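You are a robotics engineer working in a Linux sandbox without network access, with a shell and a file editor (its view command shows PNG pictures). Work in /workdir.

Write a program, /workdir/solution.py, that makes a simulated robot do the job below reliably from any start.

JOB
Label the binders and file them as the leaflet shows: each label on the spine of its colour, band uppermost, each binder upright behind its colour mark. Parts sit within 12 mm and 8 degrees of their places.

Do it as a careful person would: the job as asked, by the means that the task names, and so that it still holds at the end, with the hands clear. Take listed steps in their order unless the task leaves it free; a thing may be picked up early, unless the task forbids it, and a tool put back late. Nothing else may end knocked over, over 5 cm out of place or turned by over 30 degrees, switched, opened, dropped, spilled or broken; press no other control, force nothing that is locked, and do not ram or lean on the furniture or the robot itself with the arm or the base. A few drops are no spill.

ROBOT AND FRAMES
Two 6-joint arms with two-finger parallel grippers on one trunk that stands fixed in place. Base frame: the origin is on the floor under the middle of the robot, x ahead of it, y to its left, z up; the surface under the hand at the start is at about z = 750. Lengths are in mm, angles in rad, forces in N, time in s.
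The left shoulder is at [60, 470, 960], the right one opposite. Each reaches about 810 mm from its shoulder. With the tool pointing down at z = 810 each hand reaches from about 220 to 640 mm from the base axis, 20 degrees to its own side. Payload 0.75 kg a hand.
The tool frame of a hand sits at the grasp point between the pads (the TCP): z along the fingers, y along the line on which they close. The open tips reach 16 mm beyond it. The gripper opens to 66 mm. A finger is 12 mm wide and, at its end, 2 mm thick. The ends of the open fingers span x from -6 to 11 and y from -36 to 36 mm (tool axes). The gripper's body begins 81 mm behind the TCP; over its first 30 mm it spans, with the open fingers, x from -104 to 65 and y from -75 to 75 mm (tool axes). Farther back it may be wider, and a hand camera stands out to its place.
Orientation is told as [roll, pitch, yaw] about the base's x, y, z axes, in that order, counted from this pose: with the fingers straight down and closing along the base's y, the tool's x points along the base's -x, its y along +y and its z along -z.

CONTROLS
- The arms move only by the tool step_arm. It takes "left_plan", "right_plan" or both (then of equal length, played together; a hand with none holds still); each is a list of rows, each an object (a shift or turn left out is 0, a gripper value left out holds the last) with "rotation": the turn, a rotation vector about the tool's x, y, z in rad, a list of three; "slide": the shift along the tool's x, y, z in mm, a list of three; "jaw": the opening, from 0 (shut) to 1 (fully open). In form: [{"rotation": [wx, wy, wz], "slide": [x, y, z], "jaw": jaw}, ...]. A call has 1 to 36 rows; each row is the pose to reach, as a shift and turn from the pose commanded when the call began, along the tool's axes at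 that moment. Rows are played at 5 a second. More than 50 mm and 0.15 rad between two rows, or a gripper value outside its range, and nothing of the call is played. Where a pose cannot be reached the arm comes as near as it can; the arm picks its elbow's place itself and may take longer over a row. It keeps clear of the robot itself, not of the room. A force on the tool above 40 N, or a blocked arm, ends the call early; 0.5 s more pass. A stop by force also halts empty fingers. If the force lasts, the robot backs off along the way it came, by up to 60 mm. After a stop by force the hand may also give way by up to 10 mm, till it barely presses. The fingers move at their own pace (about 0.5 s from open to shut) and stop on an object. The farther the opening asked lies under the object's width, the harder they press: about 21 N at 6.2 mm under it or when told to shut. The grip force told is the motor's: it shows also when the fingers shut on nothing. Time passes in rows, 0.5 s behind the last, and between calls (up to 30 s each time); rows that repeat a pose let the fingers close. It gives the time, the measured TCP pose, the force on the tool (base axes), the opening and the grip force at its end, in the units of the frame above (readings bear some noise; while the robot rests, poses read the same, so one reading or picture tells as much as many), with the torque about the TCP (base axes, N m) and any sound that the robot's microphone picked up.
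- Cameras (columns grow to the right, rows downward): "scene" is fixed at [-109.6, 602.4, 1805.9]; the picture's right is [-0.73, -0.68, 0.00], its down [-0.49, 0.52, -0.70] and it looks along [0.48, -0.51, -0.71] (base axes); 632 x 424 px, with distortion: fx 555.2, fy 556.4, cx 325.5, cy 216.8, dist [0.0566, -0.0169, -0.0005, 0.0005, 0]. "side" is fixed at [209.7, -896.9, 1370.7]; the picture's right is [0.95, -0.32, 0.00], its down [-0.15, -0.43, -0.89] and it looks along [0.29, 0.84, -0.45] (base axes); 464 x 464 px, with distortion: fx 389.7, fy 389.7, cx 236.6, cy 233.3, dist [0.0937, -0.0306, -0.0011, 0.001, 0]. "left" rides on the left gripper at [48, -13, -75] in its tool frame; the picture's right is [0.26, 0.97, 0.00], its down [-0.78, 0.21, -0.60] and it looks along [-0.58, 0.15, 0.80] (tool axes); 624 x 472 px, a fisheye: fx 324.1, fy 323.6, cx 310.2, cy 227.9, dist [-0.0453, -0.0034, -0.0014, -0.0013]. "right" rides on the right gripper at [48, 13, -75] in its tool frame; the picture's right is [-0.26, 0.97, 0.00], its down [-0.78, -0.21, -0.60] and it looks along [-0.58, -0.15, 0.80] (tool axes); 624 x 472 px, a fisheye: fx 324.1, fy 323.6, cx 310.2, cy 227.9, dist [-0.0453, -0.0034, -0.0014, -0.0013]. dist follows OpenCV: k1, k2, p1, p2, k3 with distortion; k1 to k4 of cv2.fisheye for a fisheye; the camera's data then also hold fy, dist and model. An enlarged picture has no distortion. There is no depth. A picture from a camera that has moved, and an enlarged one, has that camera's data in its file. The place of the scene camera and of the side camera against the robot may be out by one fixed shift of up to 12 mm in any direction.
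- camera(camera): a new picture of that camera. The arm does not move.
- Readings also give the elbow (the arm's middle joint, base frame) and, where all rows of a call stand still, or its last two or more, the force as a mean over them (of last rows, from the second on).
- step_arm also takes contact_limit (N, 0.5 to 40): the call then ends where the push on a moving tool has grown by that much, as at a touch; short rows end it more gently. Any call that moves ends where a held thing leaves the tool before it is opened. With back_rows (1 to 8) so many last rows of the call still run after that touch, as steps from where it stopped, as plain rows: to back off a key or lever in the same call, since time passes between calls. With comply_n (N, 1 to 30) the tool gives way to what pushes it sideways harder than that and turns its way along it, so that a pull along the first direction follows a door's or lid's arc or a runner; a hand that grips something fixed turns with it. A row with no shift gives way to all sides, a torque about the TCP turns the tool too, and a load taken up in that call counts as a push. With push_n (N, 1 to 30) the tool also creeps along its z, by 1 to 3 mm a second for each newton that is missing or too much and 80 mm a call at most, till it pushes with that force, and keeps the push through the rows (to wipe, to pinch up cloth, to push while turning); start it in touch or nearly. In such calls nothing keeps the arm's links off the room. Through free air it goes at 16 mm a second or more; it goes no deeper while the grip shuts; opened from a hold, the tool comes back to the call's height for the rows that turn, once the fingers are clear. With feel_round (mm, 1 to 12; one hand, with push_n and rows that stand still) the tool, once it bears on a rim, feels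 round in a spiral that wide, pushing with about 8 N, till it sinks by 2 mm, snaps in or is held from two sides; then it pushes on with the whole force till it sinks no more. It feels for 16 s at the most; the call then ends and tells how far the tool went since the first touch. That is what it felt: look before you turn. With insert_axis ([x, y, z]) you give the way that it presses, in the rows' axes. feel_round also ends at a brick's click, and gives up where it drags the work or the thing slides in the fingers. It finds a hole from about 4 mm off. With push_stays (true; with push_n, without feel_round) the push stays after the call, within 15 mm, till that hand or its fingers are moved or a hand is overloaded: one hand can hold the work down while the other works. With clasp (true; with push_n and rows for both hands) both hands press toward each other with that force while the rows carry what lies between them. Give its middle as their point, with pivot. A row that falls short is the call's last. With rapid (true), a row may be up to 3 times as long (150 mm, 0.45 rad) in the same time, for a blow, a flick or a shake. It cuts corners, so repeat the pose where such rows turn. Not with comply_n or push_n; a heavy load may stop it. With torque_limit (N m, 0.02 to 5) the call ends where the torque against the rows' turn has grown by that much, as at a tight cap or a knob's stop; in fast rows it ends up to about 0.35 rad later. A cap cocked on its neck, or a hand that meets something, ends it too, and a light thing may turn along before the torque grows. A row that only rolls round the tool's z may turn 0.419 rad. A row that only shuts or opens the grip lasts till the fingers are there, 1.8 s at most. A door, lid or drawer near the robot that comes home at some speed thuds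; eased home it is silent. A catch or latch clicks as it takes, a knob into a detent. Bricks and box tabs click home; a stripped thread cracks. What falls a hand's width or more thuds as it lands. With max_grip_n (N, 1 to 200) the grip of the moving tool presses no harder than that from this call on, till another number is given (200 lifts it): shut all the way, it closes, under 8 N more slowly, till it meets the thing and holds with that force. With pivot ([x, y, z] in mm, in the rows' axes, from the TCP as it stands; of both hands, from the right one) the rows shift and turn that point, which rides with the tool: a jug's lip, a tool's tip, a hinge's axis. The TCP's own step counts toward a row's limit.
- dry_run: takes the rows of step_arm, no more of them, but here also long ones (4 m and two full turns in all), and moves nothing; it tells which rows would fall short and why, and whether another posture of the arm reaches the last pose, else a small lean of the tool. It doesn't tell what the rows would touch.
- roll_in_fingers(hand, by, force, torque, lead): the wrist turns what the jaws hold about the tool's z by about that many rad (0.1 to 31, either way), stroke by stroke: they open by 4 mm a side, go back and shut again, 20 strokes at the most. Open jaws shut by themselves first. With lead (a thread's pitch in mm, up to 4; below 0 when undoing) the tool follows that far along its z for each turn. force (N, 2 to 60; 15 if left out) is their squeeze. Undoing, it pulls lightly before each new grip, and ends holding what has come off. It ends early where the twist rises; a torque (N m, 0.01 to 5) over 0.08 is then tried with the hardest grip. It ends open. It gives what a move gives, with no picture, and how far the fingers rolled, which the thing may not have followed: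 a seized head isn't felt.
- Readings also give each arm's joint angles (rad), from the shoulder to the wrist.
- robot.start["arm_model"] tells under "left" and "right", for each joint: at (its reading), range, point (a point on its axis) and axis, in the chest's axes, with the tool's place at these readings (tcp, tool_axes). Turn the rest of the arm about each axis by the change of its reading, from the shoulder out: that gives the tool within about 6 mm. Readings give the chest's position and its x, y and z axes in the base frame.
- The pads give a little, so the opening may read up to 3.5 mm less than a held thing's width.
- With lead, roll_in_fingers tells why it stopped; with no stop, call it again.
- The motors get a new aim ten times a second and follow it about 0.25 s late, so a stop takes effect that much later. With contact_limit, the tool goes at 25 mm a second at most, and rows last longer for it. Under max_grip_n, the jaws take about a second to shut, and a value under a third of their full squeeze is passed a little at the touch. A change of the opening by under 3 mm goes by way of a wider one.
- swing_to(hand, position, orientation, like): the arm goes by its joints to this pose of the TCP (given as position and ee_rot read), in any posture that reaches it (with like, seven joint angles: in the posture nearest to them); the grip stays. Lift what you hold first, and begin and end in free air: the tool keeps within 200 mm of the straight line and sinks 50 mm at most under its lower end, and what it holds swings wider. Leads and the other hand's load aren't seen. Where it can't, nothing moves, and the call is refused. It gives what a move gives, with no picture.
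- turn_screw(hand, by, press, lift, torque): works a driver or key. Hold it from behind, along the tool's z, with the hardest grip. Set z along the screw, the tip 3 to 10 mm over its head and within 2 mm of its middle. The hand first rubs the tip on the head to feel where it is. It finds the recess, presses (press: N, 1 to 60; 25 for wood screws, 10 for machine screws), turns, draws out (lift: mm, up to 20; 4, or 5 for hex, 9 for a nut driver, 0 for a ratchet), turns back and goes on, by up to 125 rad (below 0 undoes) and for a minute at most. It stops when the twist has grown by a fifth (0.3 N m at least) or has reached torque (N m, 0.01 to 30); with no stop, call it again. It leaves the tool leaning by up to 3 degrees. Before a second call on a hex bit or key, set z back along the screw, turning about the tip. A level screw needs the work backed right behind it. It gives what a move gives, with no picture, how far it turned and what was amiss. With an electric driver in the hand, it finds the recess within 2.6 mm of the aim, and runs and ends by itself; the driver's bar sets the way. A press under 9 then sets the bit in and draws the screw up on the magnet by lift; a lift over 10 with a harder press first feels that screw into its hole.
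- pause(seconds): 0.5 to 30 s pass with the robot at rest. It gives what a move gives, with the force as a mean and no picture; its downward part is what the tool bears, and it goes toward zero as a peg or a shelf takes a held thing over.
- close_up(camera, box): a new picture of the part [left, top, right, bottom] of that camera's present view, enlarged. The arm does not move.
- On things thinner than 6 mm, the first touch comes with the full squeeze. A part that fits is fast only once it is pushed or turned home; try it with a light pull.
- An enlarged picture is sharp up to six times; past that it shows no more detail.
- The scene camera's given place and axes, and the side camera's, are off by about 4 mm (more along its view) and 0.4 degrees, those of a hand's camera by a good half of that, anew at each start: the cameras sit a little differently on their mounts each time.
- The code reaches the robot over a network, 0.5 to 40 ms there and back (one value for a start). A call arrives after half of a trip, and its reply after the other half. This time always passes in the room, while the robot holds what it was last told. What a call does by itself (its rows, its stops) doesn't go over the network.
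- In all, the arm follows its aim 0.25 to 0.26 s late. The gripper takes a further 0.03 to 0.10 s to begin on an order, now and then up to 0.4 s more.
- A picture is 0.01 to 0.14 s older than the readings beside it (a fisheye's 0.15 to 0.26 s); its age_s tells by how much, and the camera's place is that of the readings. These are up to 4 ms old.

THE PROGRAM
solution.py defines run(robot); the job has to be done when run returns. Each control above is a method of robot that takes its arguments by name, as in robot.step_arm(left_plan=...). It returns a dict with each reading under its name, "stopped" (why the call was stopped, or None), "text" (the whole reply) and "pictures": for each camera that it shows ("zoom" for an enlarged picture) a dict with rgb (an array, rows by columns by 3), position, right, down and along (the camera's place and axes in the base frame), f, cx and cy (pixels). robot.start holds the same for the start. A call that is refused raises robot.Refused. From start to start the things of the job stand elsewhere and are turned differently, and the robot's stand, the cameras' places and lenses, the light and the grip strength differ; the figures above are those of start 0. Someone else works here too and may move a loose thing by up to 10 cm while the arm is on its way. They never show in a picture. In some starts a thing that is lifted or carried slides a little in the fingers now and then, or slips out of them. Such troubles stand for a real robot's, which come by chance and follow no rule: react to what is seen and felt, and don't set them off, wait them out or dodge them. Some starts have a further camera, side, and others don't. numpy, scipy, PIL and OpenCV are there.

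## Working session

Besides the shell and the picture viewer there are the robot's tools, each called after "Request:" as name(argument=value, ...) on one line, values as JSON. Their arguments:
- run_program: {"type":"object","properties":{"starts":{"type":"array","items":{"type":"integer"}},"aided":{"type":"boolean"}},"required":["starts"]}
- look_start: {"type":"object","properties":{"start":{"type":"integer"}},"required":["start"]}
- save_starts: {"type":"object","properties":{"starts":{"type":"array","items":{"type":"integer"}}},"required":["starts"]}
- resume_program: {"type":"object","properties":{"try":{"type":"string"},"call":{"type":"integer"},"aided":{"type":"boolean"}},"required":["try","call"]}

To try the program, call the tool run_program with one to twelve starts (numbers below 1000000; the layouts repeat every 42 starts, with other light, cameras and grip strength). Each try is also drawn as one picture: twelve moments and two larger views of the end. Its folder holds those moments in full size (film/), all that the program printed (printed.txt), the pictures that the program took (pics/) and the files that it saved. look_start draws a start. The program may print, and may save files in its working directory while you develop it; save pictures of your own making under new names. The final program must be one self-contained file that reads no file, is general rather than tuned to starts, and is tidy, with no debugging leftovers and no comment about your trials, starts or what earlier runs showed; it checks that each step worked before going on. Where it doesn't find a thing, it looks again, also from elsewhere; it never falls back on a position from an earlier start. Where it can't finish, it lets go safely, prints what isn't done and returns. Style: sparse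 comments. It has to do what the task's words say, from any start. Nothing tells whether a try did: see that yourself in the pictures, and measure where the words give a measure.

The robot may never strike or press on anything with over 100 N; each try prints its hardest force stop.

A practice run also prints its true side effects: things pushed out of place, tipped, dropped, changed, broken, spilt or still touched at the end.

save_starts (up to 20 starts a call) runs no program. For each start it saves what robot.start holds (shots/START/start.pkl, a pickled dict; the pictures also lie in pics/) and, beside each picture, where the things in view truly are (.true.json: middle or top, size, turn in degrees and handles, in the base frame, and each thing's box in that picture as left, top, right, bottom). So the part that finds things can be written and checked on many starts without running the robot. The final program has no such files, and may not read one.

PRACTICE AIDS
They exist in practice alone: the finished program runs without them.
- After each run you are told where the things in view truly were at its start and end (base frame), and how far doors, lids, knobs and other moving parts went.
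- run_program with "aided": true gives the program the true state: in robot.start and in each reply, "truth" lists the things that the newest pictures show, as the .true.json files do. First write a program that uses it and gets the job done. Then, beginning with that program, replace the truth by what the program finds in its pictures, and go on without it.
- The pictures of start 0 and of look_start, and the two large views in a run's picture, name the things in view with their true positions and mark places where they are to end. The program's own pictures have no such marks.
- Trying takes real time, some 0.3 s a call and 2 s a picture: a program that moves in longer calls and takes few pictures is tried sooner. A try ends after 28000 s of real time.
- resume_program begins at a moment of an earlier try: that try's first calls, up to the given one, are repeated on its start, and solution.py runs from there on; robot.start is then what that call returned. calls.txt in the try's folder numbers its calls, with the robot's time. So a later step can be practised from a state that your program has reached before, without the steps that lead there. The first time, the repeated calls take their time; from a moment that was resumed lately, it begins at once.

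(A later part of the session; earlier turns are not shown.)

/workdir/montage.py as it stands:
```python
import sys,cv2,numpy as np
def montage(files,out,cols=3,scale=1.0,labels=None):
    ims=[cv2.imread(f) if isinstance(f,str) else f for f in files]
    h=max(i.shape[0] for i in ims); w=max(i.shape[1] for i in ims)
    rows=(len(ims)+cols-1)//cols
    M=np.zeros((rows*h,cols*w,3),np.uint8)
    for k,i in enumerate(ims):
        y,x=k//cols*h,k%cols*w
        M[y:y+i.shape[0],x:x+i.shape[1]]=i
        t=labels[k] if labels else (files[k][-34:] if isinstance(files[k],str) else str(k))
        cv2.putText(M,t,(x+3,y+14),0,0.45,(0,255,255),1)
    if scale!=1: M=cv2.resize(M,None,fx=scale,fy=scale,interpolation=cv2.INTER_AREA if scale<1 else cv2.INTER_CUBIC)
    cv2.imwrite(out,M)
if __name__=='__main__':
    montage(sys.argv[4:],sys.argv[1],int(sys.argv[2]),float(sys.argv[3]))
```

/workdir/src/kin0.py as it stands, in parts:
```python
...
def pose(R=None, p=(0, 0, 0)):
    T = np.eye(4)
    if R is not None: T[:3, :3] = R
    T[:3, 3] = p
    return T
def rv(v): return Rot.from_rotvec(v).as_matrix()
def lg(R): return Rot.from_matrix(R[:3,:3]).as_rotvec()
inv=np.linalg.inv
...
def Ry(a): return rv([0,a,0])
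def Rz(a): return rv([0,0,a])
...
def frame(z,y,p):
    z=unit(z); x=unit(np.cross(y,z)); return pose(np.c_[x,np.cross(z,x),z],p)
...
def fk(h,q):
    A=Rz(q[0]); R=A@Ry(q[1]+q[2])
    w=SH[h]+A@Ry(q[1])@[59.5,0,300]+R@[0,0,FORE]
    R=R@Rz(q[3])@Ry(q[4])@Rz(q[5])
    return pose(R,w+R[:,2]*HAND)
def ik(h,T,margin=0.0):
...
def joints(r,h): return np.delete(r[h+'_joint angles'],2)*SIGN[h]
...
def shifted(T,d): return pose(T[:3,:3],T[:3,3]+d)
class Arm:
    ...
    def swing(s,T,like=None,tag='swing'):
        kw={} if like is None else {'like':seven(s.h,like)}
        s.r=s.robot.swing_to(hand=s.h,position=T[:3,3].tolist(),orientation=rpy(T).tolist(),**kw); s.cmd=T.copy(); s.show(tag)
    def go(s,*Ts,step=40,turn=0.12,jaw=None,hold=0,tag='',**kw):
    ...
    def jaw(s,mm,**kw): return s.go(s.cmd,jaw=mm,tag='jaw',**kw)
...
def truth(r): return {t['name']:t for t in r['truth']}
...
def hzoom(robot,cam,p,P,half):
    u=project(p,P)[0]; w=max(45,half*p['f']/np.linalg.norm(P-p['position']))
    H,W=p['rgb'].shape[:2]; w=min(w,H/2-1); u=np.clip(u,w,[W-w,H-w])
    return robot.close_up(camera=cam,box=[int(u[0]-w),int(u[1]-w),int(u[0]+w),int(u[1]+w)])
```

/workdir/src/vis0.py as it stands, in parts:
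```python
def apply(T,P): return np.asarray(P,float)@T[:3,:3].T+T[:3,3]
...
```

View /workdir/v/a.png

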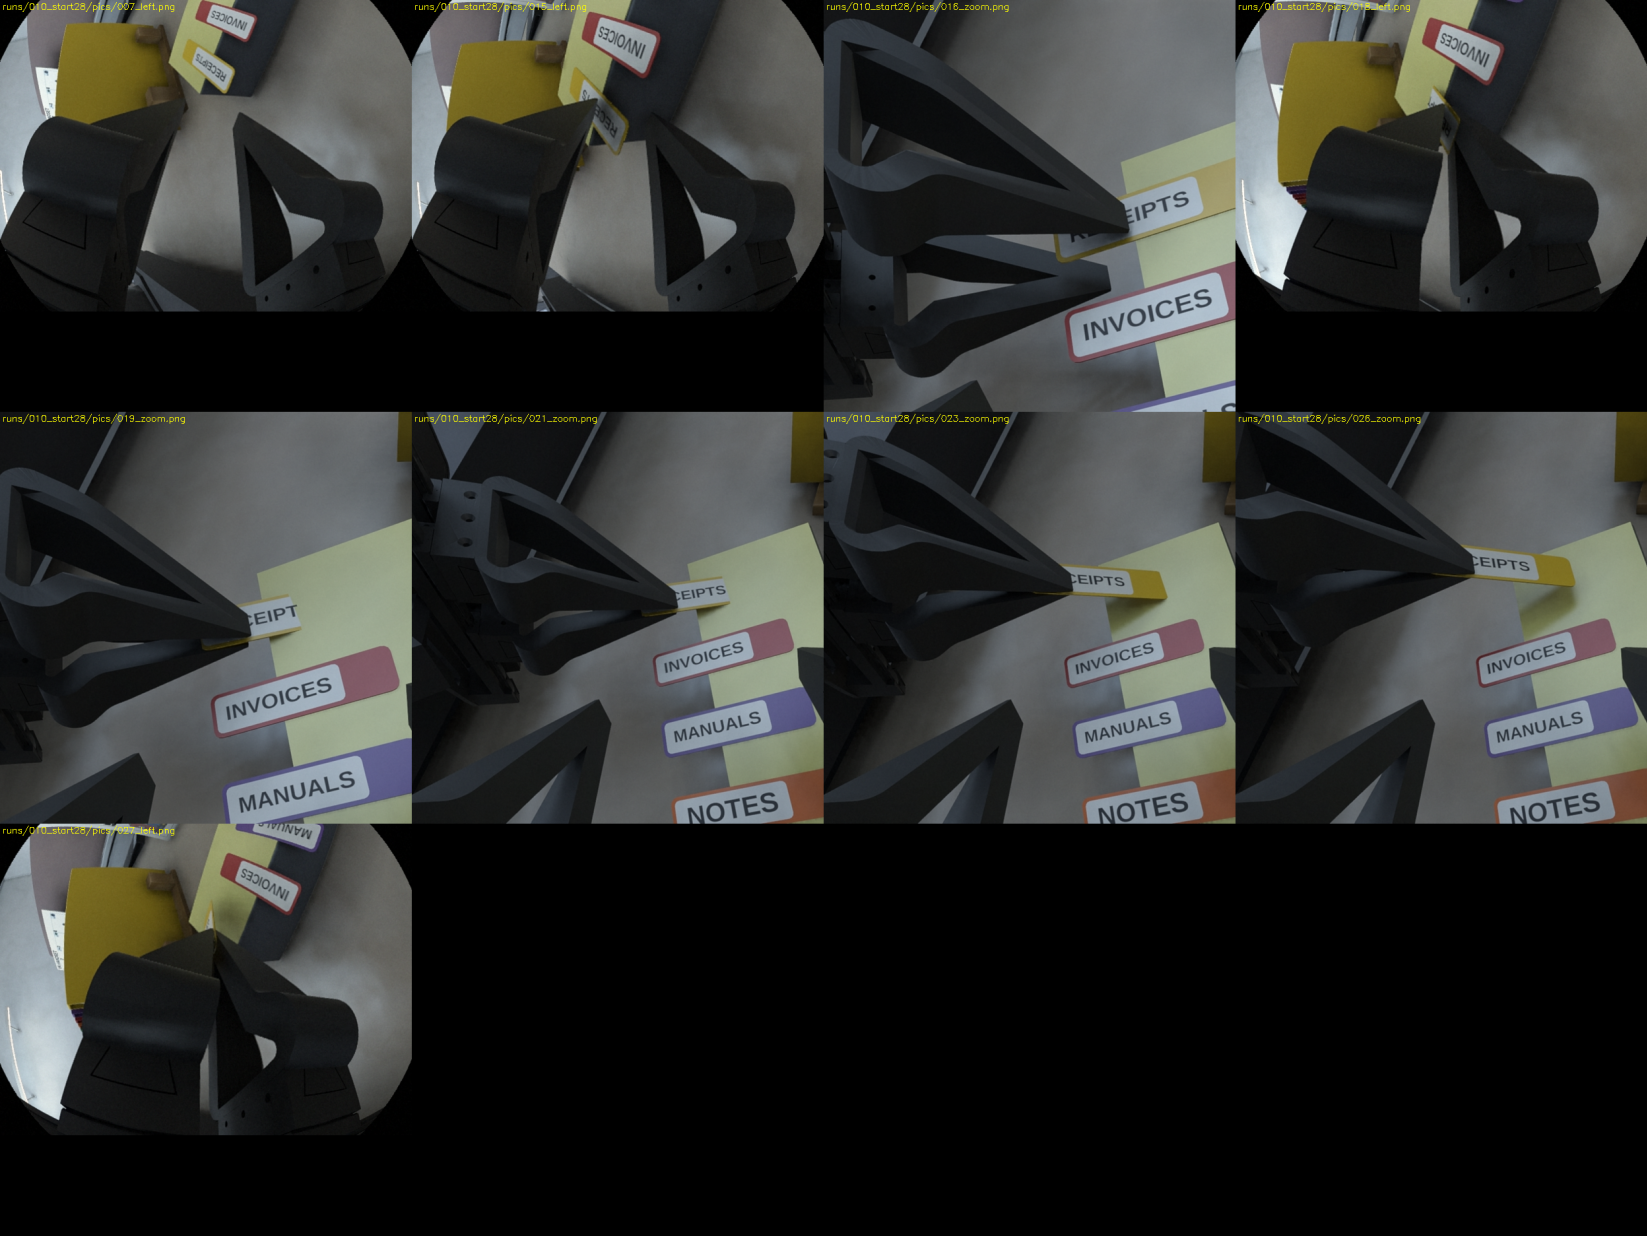

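```bash
cd /workdir; tail -3 runs/010_start28/calls.txt; cat > exp1.py <<'E'
def run(robot):
    L,R=Arm(robot,'left'),Arm(robot,'right')
    L.cmd=pose(rv(-np.radians([1.8,.7,0]))@L.T[:3,:3],L.T[:3,3]-[-1.8,2.6,-16.4])
    L.go(shifted(L.cmd,[0,0,170]))
    S=pose(Rz(np.radians(1)),[488,279,926]); c=apply(S,[39.3,0,0])
    def G(x,z,pitch=.5): return S@frame([np.cos(pitch),0,-np.sin(pitch)],[0,0,-1],[x,0,z])
    L.go(G(19.6,70))
    T=frame([.5,.85,-.1],[.85,-.5,0],[450,110,930]); qs=ik('right',T); print(qs,T[:3,0])
    R.go(shifted(R.cmd,[0,0,80]),T)
    pr=robot.camera(camera='right')['pictures']['right']
    def see(tag):
        r=hzoom(robot,'right',pr,c+[-10,0,15],60); t=truth(r).get('yellow spine label'); print(tag,t and (t['centre'],t['yaw'],t['tilt'],t['foot_top_z']),truth(r)['yellow binder']['centre']); return t
    t=see('above')
    d=np.radians(-89-t['yaw']); D=pose(Rz(d)); e=c+[33-33*np.cos(.5),0,0]-t['centre']; e[2]=930-t['foot_top_z'][0]
    L.go(pose(Rz(d)@L.cmd[:3,:3],L.cmd[:3,3]+e)); see('near')
    L.go(shifted(L.cmd,[0,0,-6]),step=2); see('touch')
    L.jaw(6,hold=2); see('open6')
    L.go(shifted(L.cmd,[0,0,-8]),step=2,jaw=10); see('open10')
    L.go(shifted(L.cmd,[-12,0,-2]),step=3); see('back12')
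    L.go(shifted(L.cmd,[-20,0,0]),step=3); see('back32')
E
cat src/kin0.py src/vis0.py exp1.py > solution.py
```

```text
22 16.9 s step_arm
23 16.9 s close_up
24 16.9 s camera
```

Request:
resume_program(try="010_start28", call=22, aided=true)

```text
start 28: the program ran to its end; ended at 31 s after 17 calls; force stops 0; side effects: lb label yellow is still touched; picture: runs/011_start28/film.png
truly, at the start (base frame, mm): binder holder middle [471.0, -312.0, 845.0], turned -1.0 degrees; red binder middle [486.0, 367.0, 842.0], turned -89.0 degrees; red spine label middle [388.0, 89.0, 810.0], turned -61.0 degrees; blue binder middle [483.0, 499.0, 842.0], turned -89.0 degrees; blue spine label middle [440.0, -6.0, 810.0], turned -61.0 degrees; yellow binder middle [488.0, 279.0, 842.0], turned -89.0 degrees; yellow spine label middle [371.0, 120.0, 810.0], turned -61.0 degrees; green binder middle [484.0, 455.0, 842.0], turned -89.0 degrees; green spine label middle [457.0, -38.0, 810.0], turned -61.0 degrees; purple binder middle [487.0, 323.0, 842.0], turned -89.0 degrees; purple spine label middle [405.0, 57.0, 810.0], turned -61.0 degrees; orange binder middle [485.0, 411.0, 842.0], turned -89.0 degrees; orange spine label middle [423.0, 25.0, 810.0], turned -61.0 degrees; label block middle [436.0, 53.0, 780.0], turned -61.0 degrees; slotted sorter middle [485.0, 389.0, 775.0], turned -89.0 degrees; leaflet middle [702.0, 57.0, 889.0], turned -90.0 degrees
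truly, at the end (base frame, mm): binder holder middle [471.0, -312.0, 845.0], turned -1.0 degrees; red binder middle [486.0, 367.0, 842.0], turned -89.0 degrees; red spine label middle [388.0, 89.0, 810.0], turned -61.0 degrees; blue binder middle [483.0, 499.0, 842.0], turned -89.0 degrees; blue spine label middle [440.0, -6.0, 810.0], turned -61.0 degrees; yellow binder middle [486.0, 279.0, 842.0], turned -88.0 degrees; yellow spine label middle [499.0, 285.0, 937.0], turned -81.0 degrees; green binder middle [484.0, 455.0, 842.0], turned -89.0 degrees; green spine label middle [457.0, -38.0, 810.0], turned -61.0 degrees; purple binder middle [487.0, 323.0, 842.0], turned -89.0 degrees; purple spine label middle [405.0, 57.0, 810.0], turned -61.0 degrees; orange binder middle [485.0, 411.0, 842.0], turned -89.0 degrees; orange spine label middle [423.0, 25.0, 810.0], turned -61.0 degrees; label block middle [436.0, 53.0, 780.0], turned -61.0 degrees; slotted sorter middle [485.0, 389.0, 775.0], turned -89.0 degrees; leaflet middle [702.0, 57.0, 889.0], turned -90.0 degrees
 l 18.4 [344.8, 90.2, 1021.0] e [ -1.6  -1.1 -20.4] [ 2.5  0.9 -0. ] F [-0.6, -0.2, -3.0] M [-0.11, -0.05, -0.01] o 0.0 27.2  
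 l 20.5 [506.1, 278.5, 982.2] e [ -1.5  -0.8 -13.8] [0.9 1.4 0.3] F [6.0, -4.5, -0.5] M [0.02, 0.0, 0.09] o 0.0 27.9  
[array([0.955, 0.804, 1.391, 2.975, 0.528, 0.136]), array([ 0.955,  0.804,  1.391, -0.167, -0.528, -3.006])] [0.051 0.087 0.995]
 r 23.4 [449.8, 106.7, 925.2] e [-0.2 -3.3 -4.8] [-0.6  0.2  0.2] F [-5.2, -7.6, 3.3] M [-0.09, 0.13, -0.03] o 66.0 0.0  
above ([531.0, 288.0, 963.0], -85.0, 32, [945.0, 981.0]) [488.0, 279.0, 842.0]
 l 24.1 [505.8, 268.7, 976.3] e [-2.1 -2.3 -4.7] [0.2 0.6 0.1] F [0.7, -1.2, 3.3] M [0.02, 0.01, 0.05] o 0.0 27.9  
near ([531.0, 277.0, 958.0], -89.0, 31, [940.0, 975.0]) [488.0, 279.0, 842.0]
 l 25.3 [505.9, 268.7, 971.3] e [-2.  -2.3 -3.7] [ 0.3  0.8 -0.2] F [-1.0, -0.3, 3.2] M [0.04, 0.03, 0.06] o 0.0 27.3  
touch ([531.0, 277.0, 952.0], -89.0, 31, [935.0, 970.0]) [488.0, 279.0, 842.0]
jaw l 26.6 [506.0, 269.6, 969.9] e [-1.9 -1.4 -5.1] [ 0.1  0.3 -0.4] F [-0.1, -0.3, 1.7] M [0.03, 0.0, 0.0] o 5.9 0.1  
open6 ([530.0, 277.0, 949.0], -90.0, 30, [932.0, 966.0]) [488.0, 279.0, 842.0]
 l 28.0 [506.6, 269.8, 963.1] e [-1.3 -1.2 -3.9] [-0.1  0.6 -0.1] F [1.4, -1.0, 3.1] M [-0.02, 0.07, -0.05] o 9.9 0.0  
open10 ([530.0, 278.0, 942.0], -90.0, 27, [926.0, 958.0]) [488.0, 279.0, 842.0]
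 l 29.5 [497.1, 274.2, 953.9] e [  1.2   3.2 -11.1] [0.6 1.2 0.4] F [6.1, -4.5, -0.8] M [-0.01, 0.13, -0.04] o 9.9 0.2  
back12 ([522.0, 284.0, 937.0], -88.0, 19, [926.0, 948.0]) [487.0, 279.0, 842.0]
 l 31.4 [476.2, 272.7, 953.9] e [  0.3   1.7 -11.1] [0.7 1.1 0.1] F [6.7, -3.6, -1.9] M [0.07, 0.0, -0.14] o 9.9 0.1  
back32 ([499.0, 285.0, 937.0], -81.0, 18, [926.0, 948.0]) [486.0, 279.0, 842.0]
```

```bash
cd /workdir; d=$(ls -d runs/* | tail -1); python3 montage.py v/a.png 4 0.66 $(ls $d/pics/*zoom.png | tail -7)
```

```text
(no output)
```

View /workdir/v/a.png

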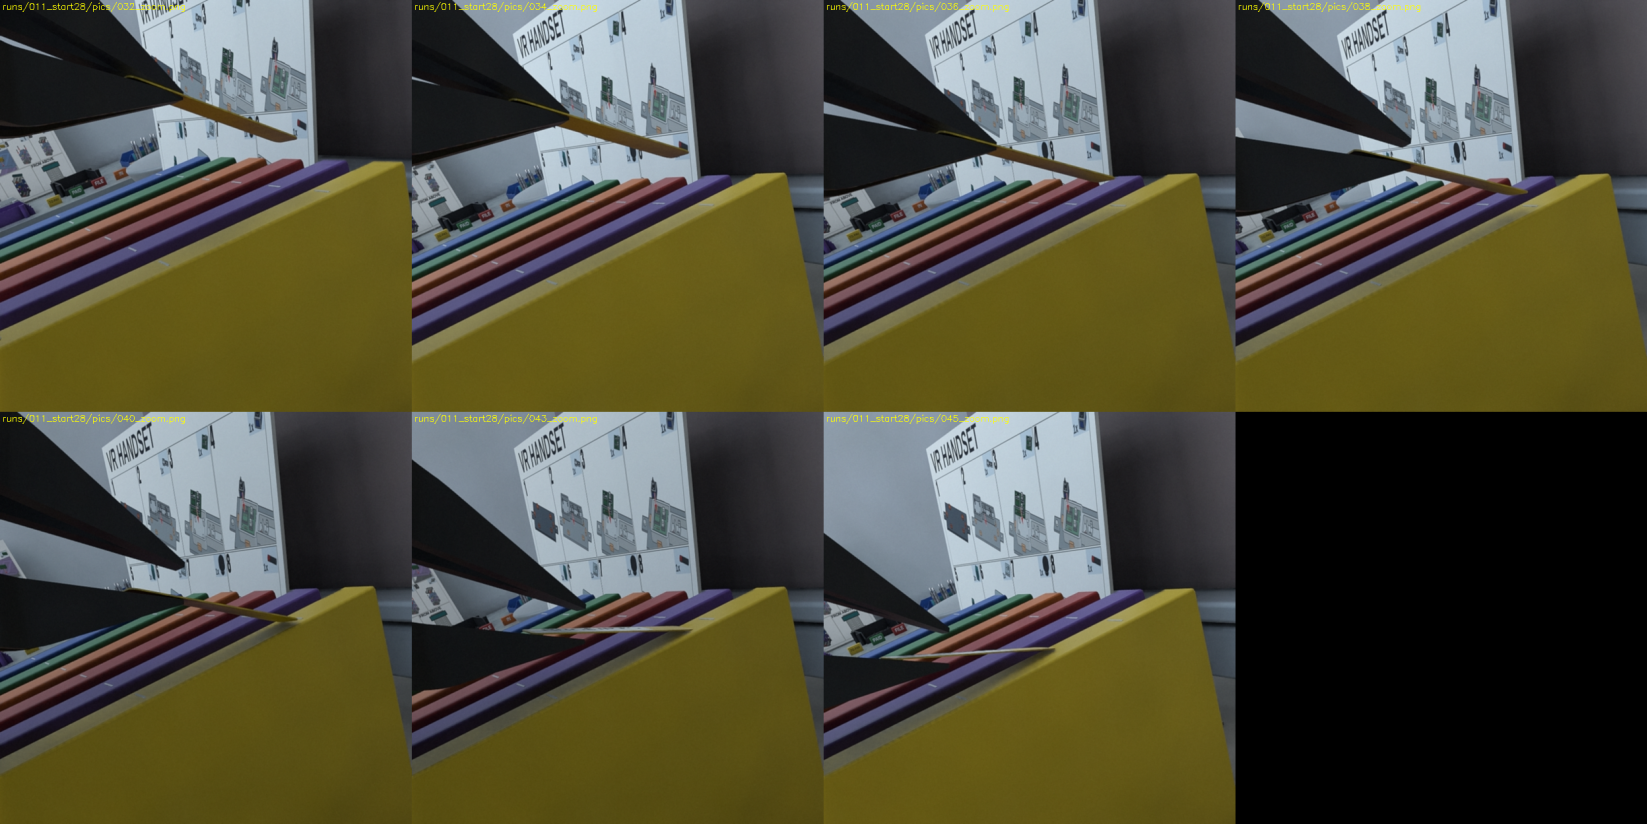

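```bash
cd /workdir; tail -18 runs/011_start28/calls.txt | tr '\n' ';'; cat > exp1.py <<'E'
def run(robot):
    L,R=Arm(robot,'left'),Arm(robot,'right')
    L.cmd=pose(rv(-np.radians([.3,.8,-.2]))@L.T[:3,:3],L.T[:3,3]-[-2,-2.3,-3.7])
    S=pose(Rz(np.radians(1)),[488,279,926]); c=apply(S,[39.3,0,0])
    pr=robot.camera(camera='right')['pictures']['right']
    def see(tag):
        r=hzoom(robot,'right',pr,c+[-10,0,15],60); t=truth(r).get('yellow spine label'); print(tag,t and (t['centre'],t['yaw'],t['tilt'],t['foot_top_z']),truth(r)['yellow binder']['centre']); return t
    L.go(shifted(L.cmd,[0,0,-12]),step=2); see('press1')
    L.go(shifted(L.cmd,[0,0,-8]),step=2); see('press2')
    L.go(shifted(L.cmd,[0,0,-8]),step=2); see('press3')
    L.go(shifted(L.cmd,[0,0,-6]),step=2); see('press4')
    L.jaw(8,hold=2); see('open8')
    L.go(shifted(L.cmd,[0,0,-4]),step=2); see('down')
    L.go(shifted(L.cmd,[-15,0,2]),step=3); see('back15')
    L.go(shifted(L.cmd,[-20,0,3]),step=3); see('back35')
E
cat src/kin0.py src/vis0.py exp1.py > solution.py
```

```text
22 16.9 s step_arm;23 18.4 s step_arm;24 20.5 s step_arm;25 23.4 s step_arm;26 23.4 s camera;27 23.4 s close_up;28 24.1 s step_arm;29 24.1 s close_up;30 25.3 s step_arm;31 25.3 s close_up;32 26.6 s step_arm;33 26.6 s close_up;34 28.0 s step_arm;35 28.0 s close_up;36 29.5 s step_arm;37 29.5 s close_up;38 31.4 s step_arm;39 31.4 s close_up;
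```

Request:
resume_program(try="011_start28", call=30, aided=true)

```text
start 28: the program ran to its end; ended at 37 s after 17 calls; force stops 0; side effects: lb label yellow is still touched; lb binder yellow is still touched; picture: runs/012_start28/film.png
truly, at the start (base frame, mm): binder holder middle [471.0, -312.0, 845.0], turned -1.0 degrees; red binder middle [486.0, 367.0, 842.0], turned -89.0 degrees; red spine label middle [388.0, 89.0, 810.0], turned -61.0 degrees; blue binder middle [483.0, 499.0, 842.0], turned -89.0 degrees; blue spine label middle [440.0, -6.0, 810.0], turned -61.0 degrees; yellow binder middle [488.0, 279.0, 842.0], turned -89.0 degrees; yellow spine label middle [371.0, 120.0, 810.0], turned -61.0 degrees; green binder middle [484.0, 455.0, 842.0], turned -89.0 degrees; green spine label middle [457.0, -38.0, 810.0], turned -61.0 degrees; purple binder middle [487.0, 323.0, 842.0], turned -89.0 degrees; purple spine label middle [405.0, 57.0, 810.0], turned -61.0 degrees; orange binder middle [485.0, 411.0, 842.0], turned -89.0 degrees; orange spine label middle [423.0, 25.0, 810.0], turned -61.0 degrees; label block middle [436.0, 53.0, 780.0], turned -61.0 degrees; slotted sorter middle [485.0, 389.0, 775.0], turned -89.0 degrees; leaflet middle [702.0, 57.0, 889.0], turned -90.0 degrees
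truly, at the end (base frame, mm): binder holder middle [471.0, -312.0, 845.0], turned -1.0 degrees; red binder middle [486.0, 366.0, 842.0], turned -89.0 degrees; red spine label middle [388.0, 89.0, 810.0], turned -61.0 degrees; blue binder middle [483.0, 498.0, 842.0], turned -89.0 degrees; blue spine label middle [440.0, -6.0, 810.0], turned -61.0 degrees; yellow binder middle [478.0, 279.0, 857.0], turned -88.0 degrees; yellow spine label middle [510.0, 275.0, 955.0], turned -96.0 degrees; green binder middle [484.0, 454.0, 842.0], turned -89.0 degrees; green spine label middle [457.0, -38.0, 810.0], turned -61.0 degrees; purple binder middle [487.0, 322.0, 842.0], turned -89.0 degrees; purple spine label middle [405.0, 57.0, 810.0], turned -61.0 degrees; orange binder middle [485.0, 410.0, 842.0], turned -89.0 degrees; orange spine label middle [423.0, 25.0, 810.0], turned -61.0 degrees; label block middle [436.0, 53.0, 780.0], turned -61.0 degrees; slotted sorter middle [485.0, 388.0, 775.0], turned -89.0 degrees; leaflet middle [702.0, 57.0, 889.0], turned -90.0 degrees
 l 27.0 [506.2, 268.5, 961.6] e [-1.8 -2.5 -1.3] [ 0.2  0.5 -0.3] F [0.0, -0.8, 4.1] M [-0.04, 0.01, -0.08] o 0.0 27.5  
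press1 ([532.0, 277.0, 943.0], -89.0, 30, [926.0, 961.0]) [488.0, 279.0, 842.0]
 l 28.4 [508.0, 268.2, 959.2] e [ 0.  -2.8  4.3] [ 0.2 -0.3 -0.4] F [-0.8, -0.8, 8.1] M [0.05, -0.03, -0.05] o 0.0 27.6  
press2 ([534.0, 276.0, 942.0], -89.0, 28, [926.0, 958.0]) [489.0, 279.0, 842.0]
 l 29.7 [509.2, 267.3, 959.8] e [ 1.2 -3.7 12.9] [-0.4 -1.1 -0.4] F [-5.0, 1.1, 18.3] M [0.23, 1.91, -0.12] o 0.0 27.2  
press3 ([535.0, 275.0, 943.0], -89.0, 29, [926.0, 959.0]) [491.0, 278.0, 842.0]
 l 30.8 [510.9, 267.1, 961.4] e [ 2.9 -3.9 20.5] [-0.6 -2.  -0.3] F [-7.2, 3.3, 24.0] M [0.3, 2.57, -0.2] o 0.0 27.2  
press4 ([537.0, 275.0, 944.0], -89.0, 28, [928.0, 961.0]) [493.0, 277.0, 842.0]
jaw l 32.2 [511.2, 266.9, 962.2] e [ 3.2 -4.1 21.3] [-0.9 -2.4 -0.3] F [-6.2, 2.9, 25.6] M [0.33, 2.66, -0.23] o 8.1 0.1  
open8 ([538.0, 274.0, 946.0], -104.0, 36, [927.0, 964.0]) [494.0, 277.0, 842.0]
 l 33.1 [511.7, 266.7, 963.3] e [ 3.7 -4.3 26.4] [-1.2 -2.9 -0.3] F [-9.6, 3.9, 30.1] M [0.41, 3.27, -0.33] o 8.1 0.1  
down ([538.0, 274.0, 947.0], -104.0, 35, [929.0, 965.0]) [495.0, 277.0, 842.0]
 l 34.8 [505.3, 270.5, 963.9] e [12.3 -0.5 25. ] [-1.  -3.3  0.4] F [7.8, -2.1, 24.0] M [0.29, 2.53, -0.19] o 8.1 0.2  
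back15 ([532.0, 278.0, 948.0], -103.0, 34, [931.0, 966.0]) [492.0, 280.0, 845.0]
 l 36.8 [482.0, 268.6, 962.5] e [ 9.  -2.4 20.6] [-1.  -2.7  0.1] F [4.3, -1.4, 22.6] M [0.29, 2.41, -0.28] o 8.1 0.7  
back35 ([510.0, 275.0, 955.0], -96.0, 5, [954.0, 956.0]) [478.0, 279.0, 857.0]
```

```bash
cd /workdir; d=$(ls -d runs/* | tail -1); python3 montage.py v/a.png 4 0.6 $(ls $d/pics/*zoom.png | tail -8)
```

```text
(no output)
```

View /workdir/v/a.png

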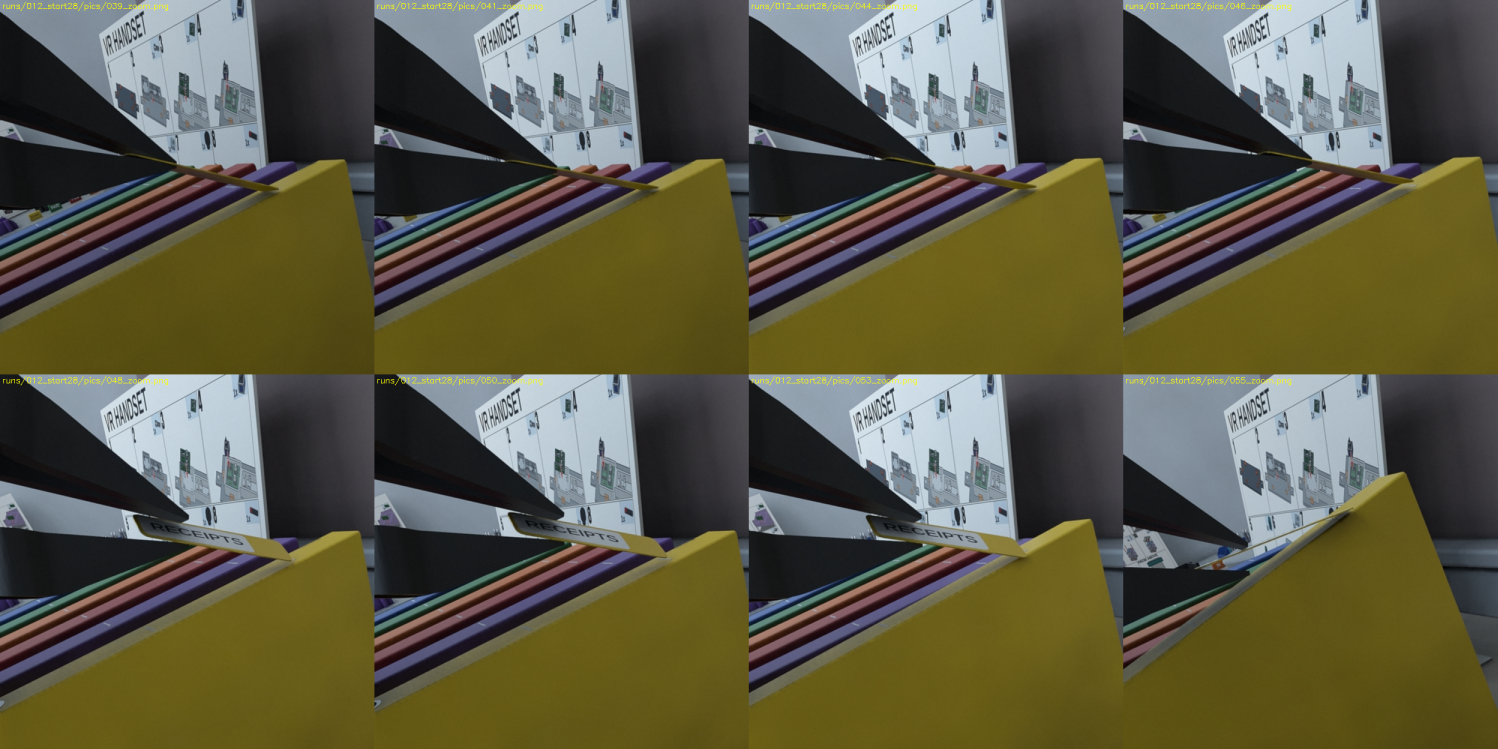

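```bash
cd /workdir; cat > exp1.py <<'E'
def run(robot):
    L,R=Arm(robot,'left'),Arm(robot,'right')
    L.cmd=pose(rv(-np.radians([.2,.6,.1]))@L.T[:3,:3],L.T[:3,3]-[-2.1,-2.3,-4.7])
    S=pose(Rz(np.radians(1)),[488,279,926]); c=apply(S,[39.3,0,0])
    pr=robot.camera(camera='right')['pictures']['right']
    def see(tag):
        r=hzoom(robot,'right',pr,c+[-10,0,15],60); t=truth(r).get('yellow spine label'); print(tag,t and (t['centre'],t['yaw'],t['tilt'],t['foot_top_z']),truth(r)['yellow binder']['centre']); return t
    def about(T,P,a): return pose(None,P)@pose(Ry(a))@pose(None,-np.array(P))@T
    band=apply(L.cmd,[0,0,60])
    L.go(about(L.cmd,band,.35)); t=see('steep')
    e=c+[33-33*np.cos(np.radians(t['tilt'])),0,0]-t['centre']; e[2]=926-t['foot_top_z'][0]
    L.go(shifted(L.cmd,e),step=3); see('touch')
    L.go(shifted(L.cmd,[3,0,2]),jaw=12,hold=2); see('open')
    L.go(shifted(L.cmd,[-12,0,-12]),step=3,jaw=16); see('arc1')
    L.go(shifted(L.cmd,[-5,0,-13]),step=3,jaw=20); see('arc2')
    for i in range(3):
        tip=apply(L.cmd,[0,10,16]); L.go(about(L.cmd,tip,.24),turn=.04); see('turn')
    L.go(shifted(L.cmd,[0,0,-8]),step=2); see('press')
    L.go(shifted(L.cmd,[0,0,40]),step=4); see('up')
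E
cat src/kin0.py src/vis0.py exp1.py > solution.py
```

```text
(no output)
```

Request:
resume_program(try="011_start28", call=28, aided=true)

```text
start 28: the program ran to its end; ended at 38 s after 21 calls; force stops 0; side effects: lb label yellow is still touched; picture: runs/013_start28/film.png
truly, at the start (base frame, mm): binder holder middle [471.0, -312.0, 845.0], turned -1.0 degrees; red binder middle [486.0, 367.0, 842.0], turned -89.0 degrees; red spine label middle [388.0, 89.0, 810.0], turned -61.0 degrees; blue binder middle [483.0, 499.0, 842.0], turned -89.0 degrees; blue spine label middle [440.0, -6.0, 810.0], turned -61.0 degrees; yellow binder middle [488.0, 279.0, 842.0], turned -89.0 degrees; yellow spine label middle [371.0, 120.0, 810.0], turned -61.0 degrees; green binder middle [484.0, 455.0, 842.0], turned -89.0 degrees; green spine label middle [457.0, -38.0, 810.0], turned -61.0 degrees; purple binder middle [487.0, 323.0, 842.0], turned -89.0 degrees; purple spine label middle [405.0, 57.0, 810.0], turned -61.0 degrees; orange binder middle [485.0, 411.0, 842.0], turned -89.0 degrees; orange spine label middle [423.0, 25.0, 810.0], turned -61.0 degrees; label block middle [436.0, 53.0, 780.0], turned -61.0 degrees; slotted sorter middle [485.0, 389.0, 775.0], turned -89.0 degrees; leaflet middle [702.0, 57.0, 889.0], turned -90.0 degrees
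truly, at the end (base frame, mm): binder holder middle [471.0, -312.0, 845.0], turned -1.0 degrees; red binder middle [486.0, 367.0, 842.0], turned -89.0 degrees; red spine label middle [388.0, 89.0, 810.0], turned -61.0 degrees; blue binder middle [483.0, 499.0, 842.0], turned -89.0 degrees; blue spine label middle [440.0, -6.0, 810.0], turned -61.0 degrees; yellow binder middle [484.0, 278.0, 842.0], turned -89.0 degrees; yellow spine label middle [511.0, 280.0, 934.0], turned -88.0 degrees; green binder middle [484.0, 455.0, 842.0], turned -89.0 degrees; green spine label middle [457.0, -38.0, 810.0], turned -61.0 degrees; purple binder middle [487.0, 323.0, 842.0], turned -89.0 degrees; purple spine label middle [405.0, 57.0, 810.0], turned -61.0 degrees; orange binder middle [485.0, 411.0, 842.0], turned -89.0 degrees; orange spine label middle [423.0, 25.0, 810.0], turned -61.0 degrees; label block middle [436.0, 53.0, 780.0], turned -61.0 degrees; slotted sorter middle [485.0, 389.0, 775.0], turned -89.0 degrees; leaflet middle [702.0, 57.0, 889.0], turned -90.0 degrees
 l 25.1 [505.3, 271.6, 969.9] e [-15.7   0.6 -27.6] [  0.8 -13.5   0. ] F [-4.2, 2.4, -2.5] M [-0.02, -0.05, 0.01] o 0.0 27.5  
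steep ([529.0, 278.0, 949.0], -89.0, 37, [929.0, 970.0]) [488.0, 279.0, 842.0]
 l 26.2 [510.3, 273.0, 971.7] e [-15.6   0.3 -22.8] [  0.2 -13.6   0.2] F [-5.4, 2.9, 0.3] M [-0.02, 0.0, 0.09] o 0.0 27.3  
touch ([534.0, 279.0, 951.0], -89.0, 37, [931.0, 972.0]) [488.0, 279.0, 842.0]
 l 27.4 [513.0, 273.6, 973.6] e [-15.9   0.9 -22.9] [  0.  -13.8   0.1] F [-6.8, 2.8, -0.4] M [0.02, -0.04, 0.09] o 12.1 0.0  
open ([533.0, 279.0, 949.0], -89.0, 36, [929.0, 969.0]) [488.0, 279.0, 842.0]
 l 29.3 [510.1, 274.5, 965.9] e [ -6.8   1.8 -18.6] [ -0.3 -14.3   0.4] F [1.0, 0.0, 2.8] M [0.0, 0.05, -0.06] o 16.1 0.1  
arc1 ([531.0, 281.0, 942.0], -89.0, 28, [926.0, 959.0]) [488.0, 279.0, 842.0]
 l 30.9 [508.6, 274.2, 953.1] e [ -3.3   1.5 -18.4] [  0.1 -14.5   0.2] F [0.2, 0.4, 3.3] M [0.02, 0.04, 0.02] o 20.1 0.0  
arc2 ([531.0, 282.0, 935.0], -89.0, 15, [926.0, 944.0]) [488.0, 279.0, 842.0]
 l 32.0 [506.2, 273.7, 948.1] e [-10.2   1.  -23.6] [  0.4 -24.5  -0. ] F [-4.5, 2.8, 1.8] M [0.04, -0.06, 0.07] o 19.5 0.1  
turn ([528.0, 280.0, 933.0], -89.0, 11, [926.0, 940.0]) [487.0, 277.0, 842.0]
 l 32.9 [506.3, 273.0, 948.3] e [-14.5   0.3 -22.5] [ -0.  -38.1   0.5] F [-3.6, 4.0, 3.7] M [-0.03, -0.04, -0.04] o 19.5 0.1  
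turn ([529.0, 279.0, 933.0], -88.0, 11, [926.0, 940.0]) [487.0, 277.0, 842.0]
 l 33.9 [506.3, 271.8, 948.3] e [-18.6  -0.9 -20.6] [ -0.3 -51.8   0.5] F [-2.4, 1.3, 6.8] M [0.06, 0.03, 0.02] o 19.5 0.1  
turn ([529.0, 278.0, 933.0], -88.0, 12, [926.0, 940.0]) [488.0, 276.0, 842.0]
 l 35.2 [511.5, 270.1, 948.0] e [-13.4  -2.6 -12.9] [ -0.6 -52.3   0.3] F [-8.5, 3.4, 10.4] M [0.07, 0.06, 0.08] o 19.2 0.0  
press ([534.0, 277.0, 933.0], -88.0, 11, [926.0, 940.0]) [493.0, 276.0, 842.0]
 l 37.5 [489.4, 274.4, 951.1] e [-35.5   1.7 -49.8] [ -0.1 -50.9   0.9] F [6.5, -3.3, -3.1] M [-0.05, -0.01, -0.08] o 20.1 0.1  
up ([511.0, 280.0, 934.0], -88.0, 14, [926.0, 943.0]) [484.0, 278.0, 842.0]
```

```bash
cd /workdir; d=$(ls -d runs/* | tail -1); python3 montage.py v/a.png 5 0.55 $(ls $d/pics/*zoom.png | tail -10)
```

```text
(no output)
```

View /workdir/v/a.png

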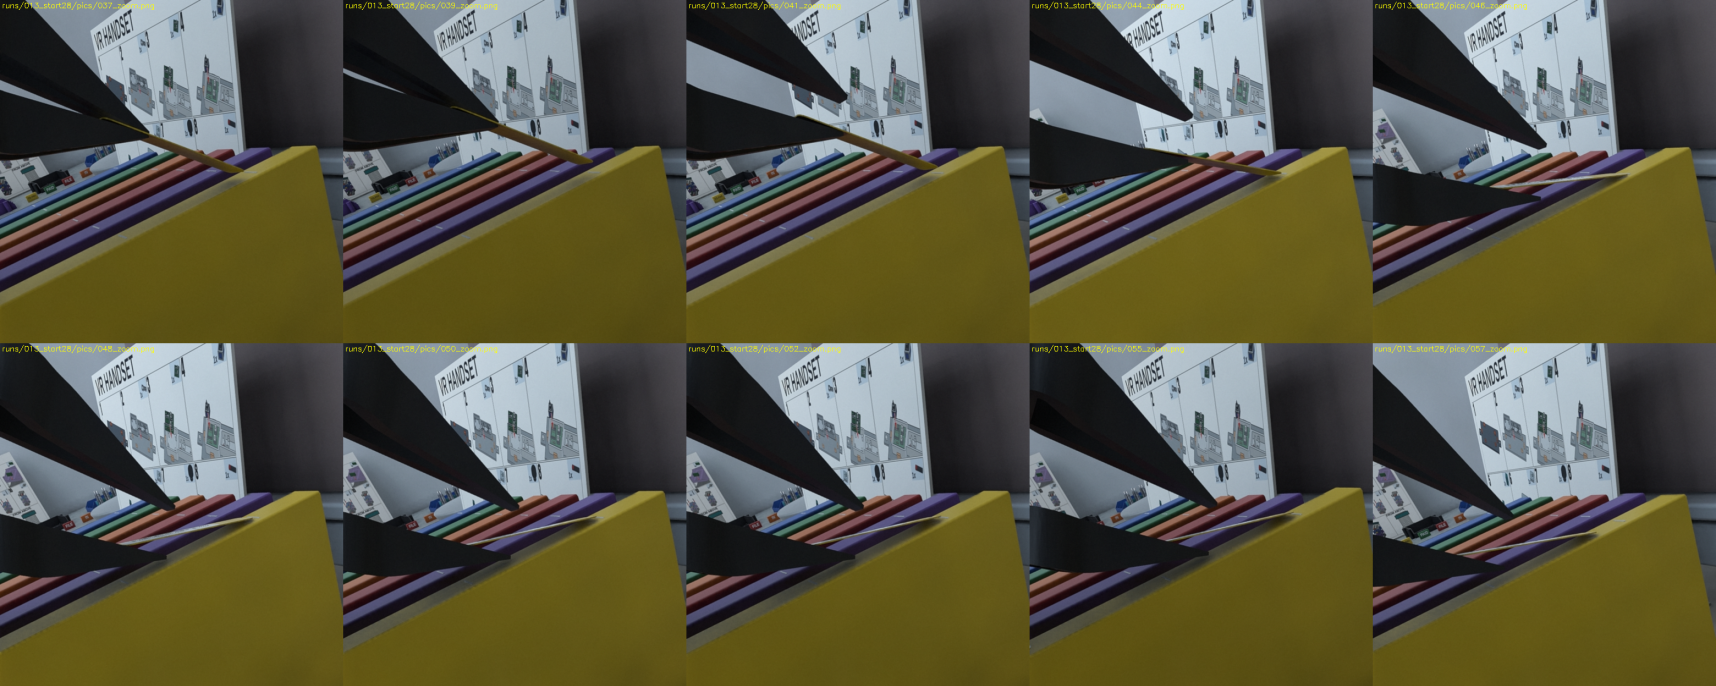

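```bash
cd /workdir; python3 - <<'E'
s=open('exp1.py').read()
s=s.replace("""    band=apply(L.cmd,[0,0,60])
    L.go(about(L.cmd,band,.35)); t=see('steep')
""","""    print(joints(L.r,'left'))
    band=apply(L.cmd,[0,0,60]); T=about(L.cmd,band,.35); qs=ik('left',T); print(qs)
    L.go(shifted(L.cmd,[0,0,100])); L.swing(shifted(T,[0,0,80]),min(qs,key=lambda q:abs(q[3]))); L.go(T); t=see('steep')
    d=np.radians(-89-t['yaw']); band=apply(L.cmd,[0,0,27]); L.go(pose(None,band)@pose(Rz(d))@pose(None,-band)@L.cmd); t=see('yaw')
""")
open('exp1.py','w').write(s)
E
cat src/kin0.py src/vis0.py exp1.py > solution.py
```

```text
(no output)
```

Request:
resume_program(try="011_start28", call=28, aided=true)

```text
start 28: the program crashed; ended at 25 s after 3 calls; force stops 0; side effects: lb label yellow is still touched; picture: runs/014_start28/film.png
truly, at the start (base frame, mm): binder holder middle [471.0, -312.0, 845.0], turned -1.0 degrees; red binder middle [486.0, 367.0, 842.0], turned -89.0 degrees; red spine label middle [388.0, 89.0, 810.0], turned -61.0 degrees; blue binder middle [483.0, 499.0, 842.0], turned -89.0 degrees; blue spine label middle [440.0, -6.0, 810.0], turned -61.0 degrees; yellow binder middle [488.0, 279.0, 842.0], turned -89.0 degrees; yellow spine label middle [371.0, 120.0, 810.0], turned -61.0 degrees; green binder middle [484.0, 455.0, 842.0], turned -89.0 degrees; green spine label middle [457.0, -38.0, 810.0], turned -61.0 degrees; purple binder middle [487.0, 323.0, 842.0], turned -89.0 degrees; purple spine label middle [405.0, 57.0, 810.0], turned -61.0 degrees; orange binder middle [485.0, 411.0, 842.0], turned -89.0 degrees; orange spine label middle [423.0, 25.0, 810.0], turned -61.0 degrees; label block middle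 [436.0, 53.0, 780.0], turned -61.0 degrees; slotted sorter middle [485.0, 389.0, 775.0], turned -89.0 degrees; leaflet middle [702.0, 57.0, 889.0], turned -90.0 degrees
truly, at the end (base frame, mm): binder holder middle [471.0, -312.0, 845.0], turned -1.0 degrees; red binder middle [486.0, 367.0, 842.0], turned -89.0 degrees; red spine label middle [388.0, 89.0, 810.0], turned -61.0 degrees; blue binder middle [483.0, 499.0, 842.0], turned -89.0 degrees; blue spine label middle [440.0, -6.0, 810.0], turned -61.0 degrees; yellow binder middle [488.0, 279.0, 842.0], turned -89.0 degrees; yellow spine label middle [528.0, 277.0, 990.0], turned -90.0 degrees; green binder middle [484.0, 455.0, 842.0], turned -89.0 degrees; green spine label middle [457.0, -38.0, 810.0], turned -61.0 degrees; purple binder middle [487.0, 323.0, 842.0], turned -89.0 degrees; purple spine label middle [405.0, 57.0, 810.0], turned -61.0 degrees; orange binder middle [485.0, 411.0, 842.0], turned -89.0 degrees; orange spine label middle [423.0, 25.0, 810.0], turned -61.0 degrees; label block middle [436.0, 53.0, 780.0], turned -61.0 degrees; leaflet middle [702.0, 57.0, 889.0], turned -90.0 degrees; slotted sorter middle [485.0, 389.0, 775.0], turned -89.0 degrees
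[-0.616  0.108  2.096  1.658  0.489  2.745]
[array([-0.523,  0.131,  1.788,  0.521,  0.62 , -2.385]), array([-0.523,  0.131,  1.788, -2.621, -0.62 ,  0.756])]
 l 25.1 [503.0, 270.0, 1009.6] e [ -4.9  -1.  -71.6] [ 1.2  1.7 -0.5] F [-0.4, -0.3, -5.4] M [-0.07, -0.04, -0.08] o 0.0 27.5  
Traceback (most recent call last):
  File "solution.py", line 192, in run
    L.go(shifted(L.cmd,[0,0,100])); L.swing(shifted(T,[0,0,80]),min(qs,key=lambda q:abs(q[3]))); L.go(T); t=see('steep')
                                    ~~~~~~~^^^^^^^^^^^^^^^^^^^^^^^^^^^^^^^^^^^^^^^^^^^^^^^^^^^^
  File "solution.py", line 59, in swing
    s.r=s.robot.swing_to(hand=s.h,position=T[:3,3].tolist(),orientation=rpy(T).tolist(),**kw); s.cmd=T.copy(); s.show(tag)
        ~~~~~~~~~~~~~~~~^^^^^^^^^^^^^^^^^^^^^^^^^^^^^^^^^^^^^^^^^^^^^^^^^^^^^^^^^^^^^^^^^^^^^
Refused: it found no way there; nothing moved
```

```bash
cd /workdir; d=$(ls -d runs/* | tail -1); python3 montage.py v/a.png 5 0.55 $(ls $d/pics/*zoom.png | tail -10)
```

```text
ls: cannot access 'runs/014_start28/pics/*zoom.png': No such file or directory
Traceback (most recent call last):
  File "/workdir/montage.py", line 15, in <module>
    montage(sys.argv[4:],sys.argv[1],int(sys.argv[2]),float(sys.argv[3]))
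    ~~~~~~~^^^^^^^^^^^^^^^^^^^^^^^^^^^^^^^^^^^^^^^^^^^^^^^^^^^^^^^^^^^^^^
  File "/workdir/montage.py", line 4, in montage
    h=max(i.shape[0] for i in ims); w=max(i.shape[1] for i in ims)
ValueError: max() iterable argument is empty
```

View /workdir/v/a.png

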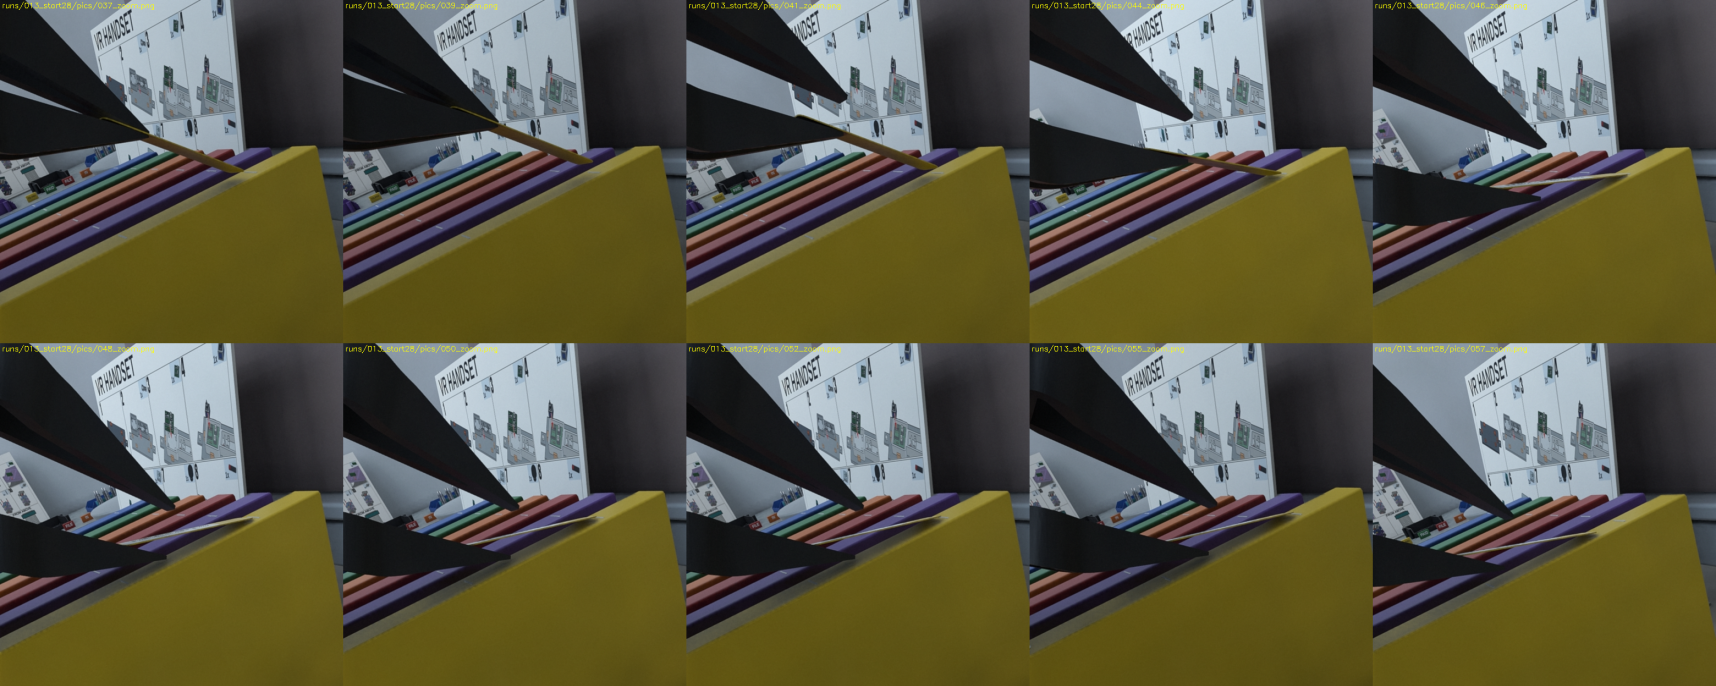

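```bash
cd /workdir; cat >> src/kin0.py <<'E'
def near(h,T,q):
    qs=ik(h,T,-.2); return min(qs,key=lambda x:np.abs(x-q).sum())
def jgo(A,*qs,**kw):
    q=near(A.h,A.cmd,joints(A.r,A.h)); Ts=[]
    for b in qs:
        n=1
        while True:
            P=[fk(A.h,q+(b-q)*i/n) for i in range(n+1)]
            D=[inv(x)@y for x,y in zip(P,P[1:])]
            if np.abs(b-q).max()/n<.15 and all(np.linalg.norm(d[:3,3])<45 and np.linalg.norm(lg(d))<.14 for d in D): break
            n+=1
        Ts+=P[1:]; q=b
    r=A.go(*Ts,step=49,turn=.149,**kw); print('   dq',joints(r,A.h)-q); return r
E
python3 - <<'E'
s=open('exp1.py').read()
s=s.replace("L.go(shifted(L.cmd,[0,0,100])); L.swing(shifted(T,[0,0,80]),min(qs,key=lambda q:abs(q[3]))); L.go(T);","q=min(ik('left',shifted(T,[0,0,100])),key=lambda q:abs(q[3])); q0=q.copy(); q0[5]=3; jgo(L,q0,q); L.go(T);")
open('exp1.py','w').write(s)
E
cat src/kin0.py src/vis0.py exp1.py > solution.py; rm v/a.png
```

```text
(no output)
```

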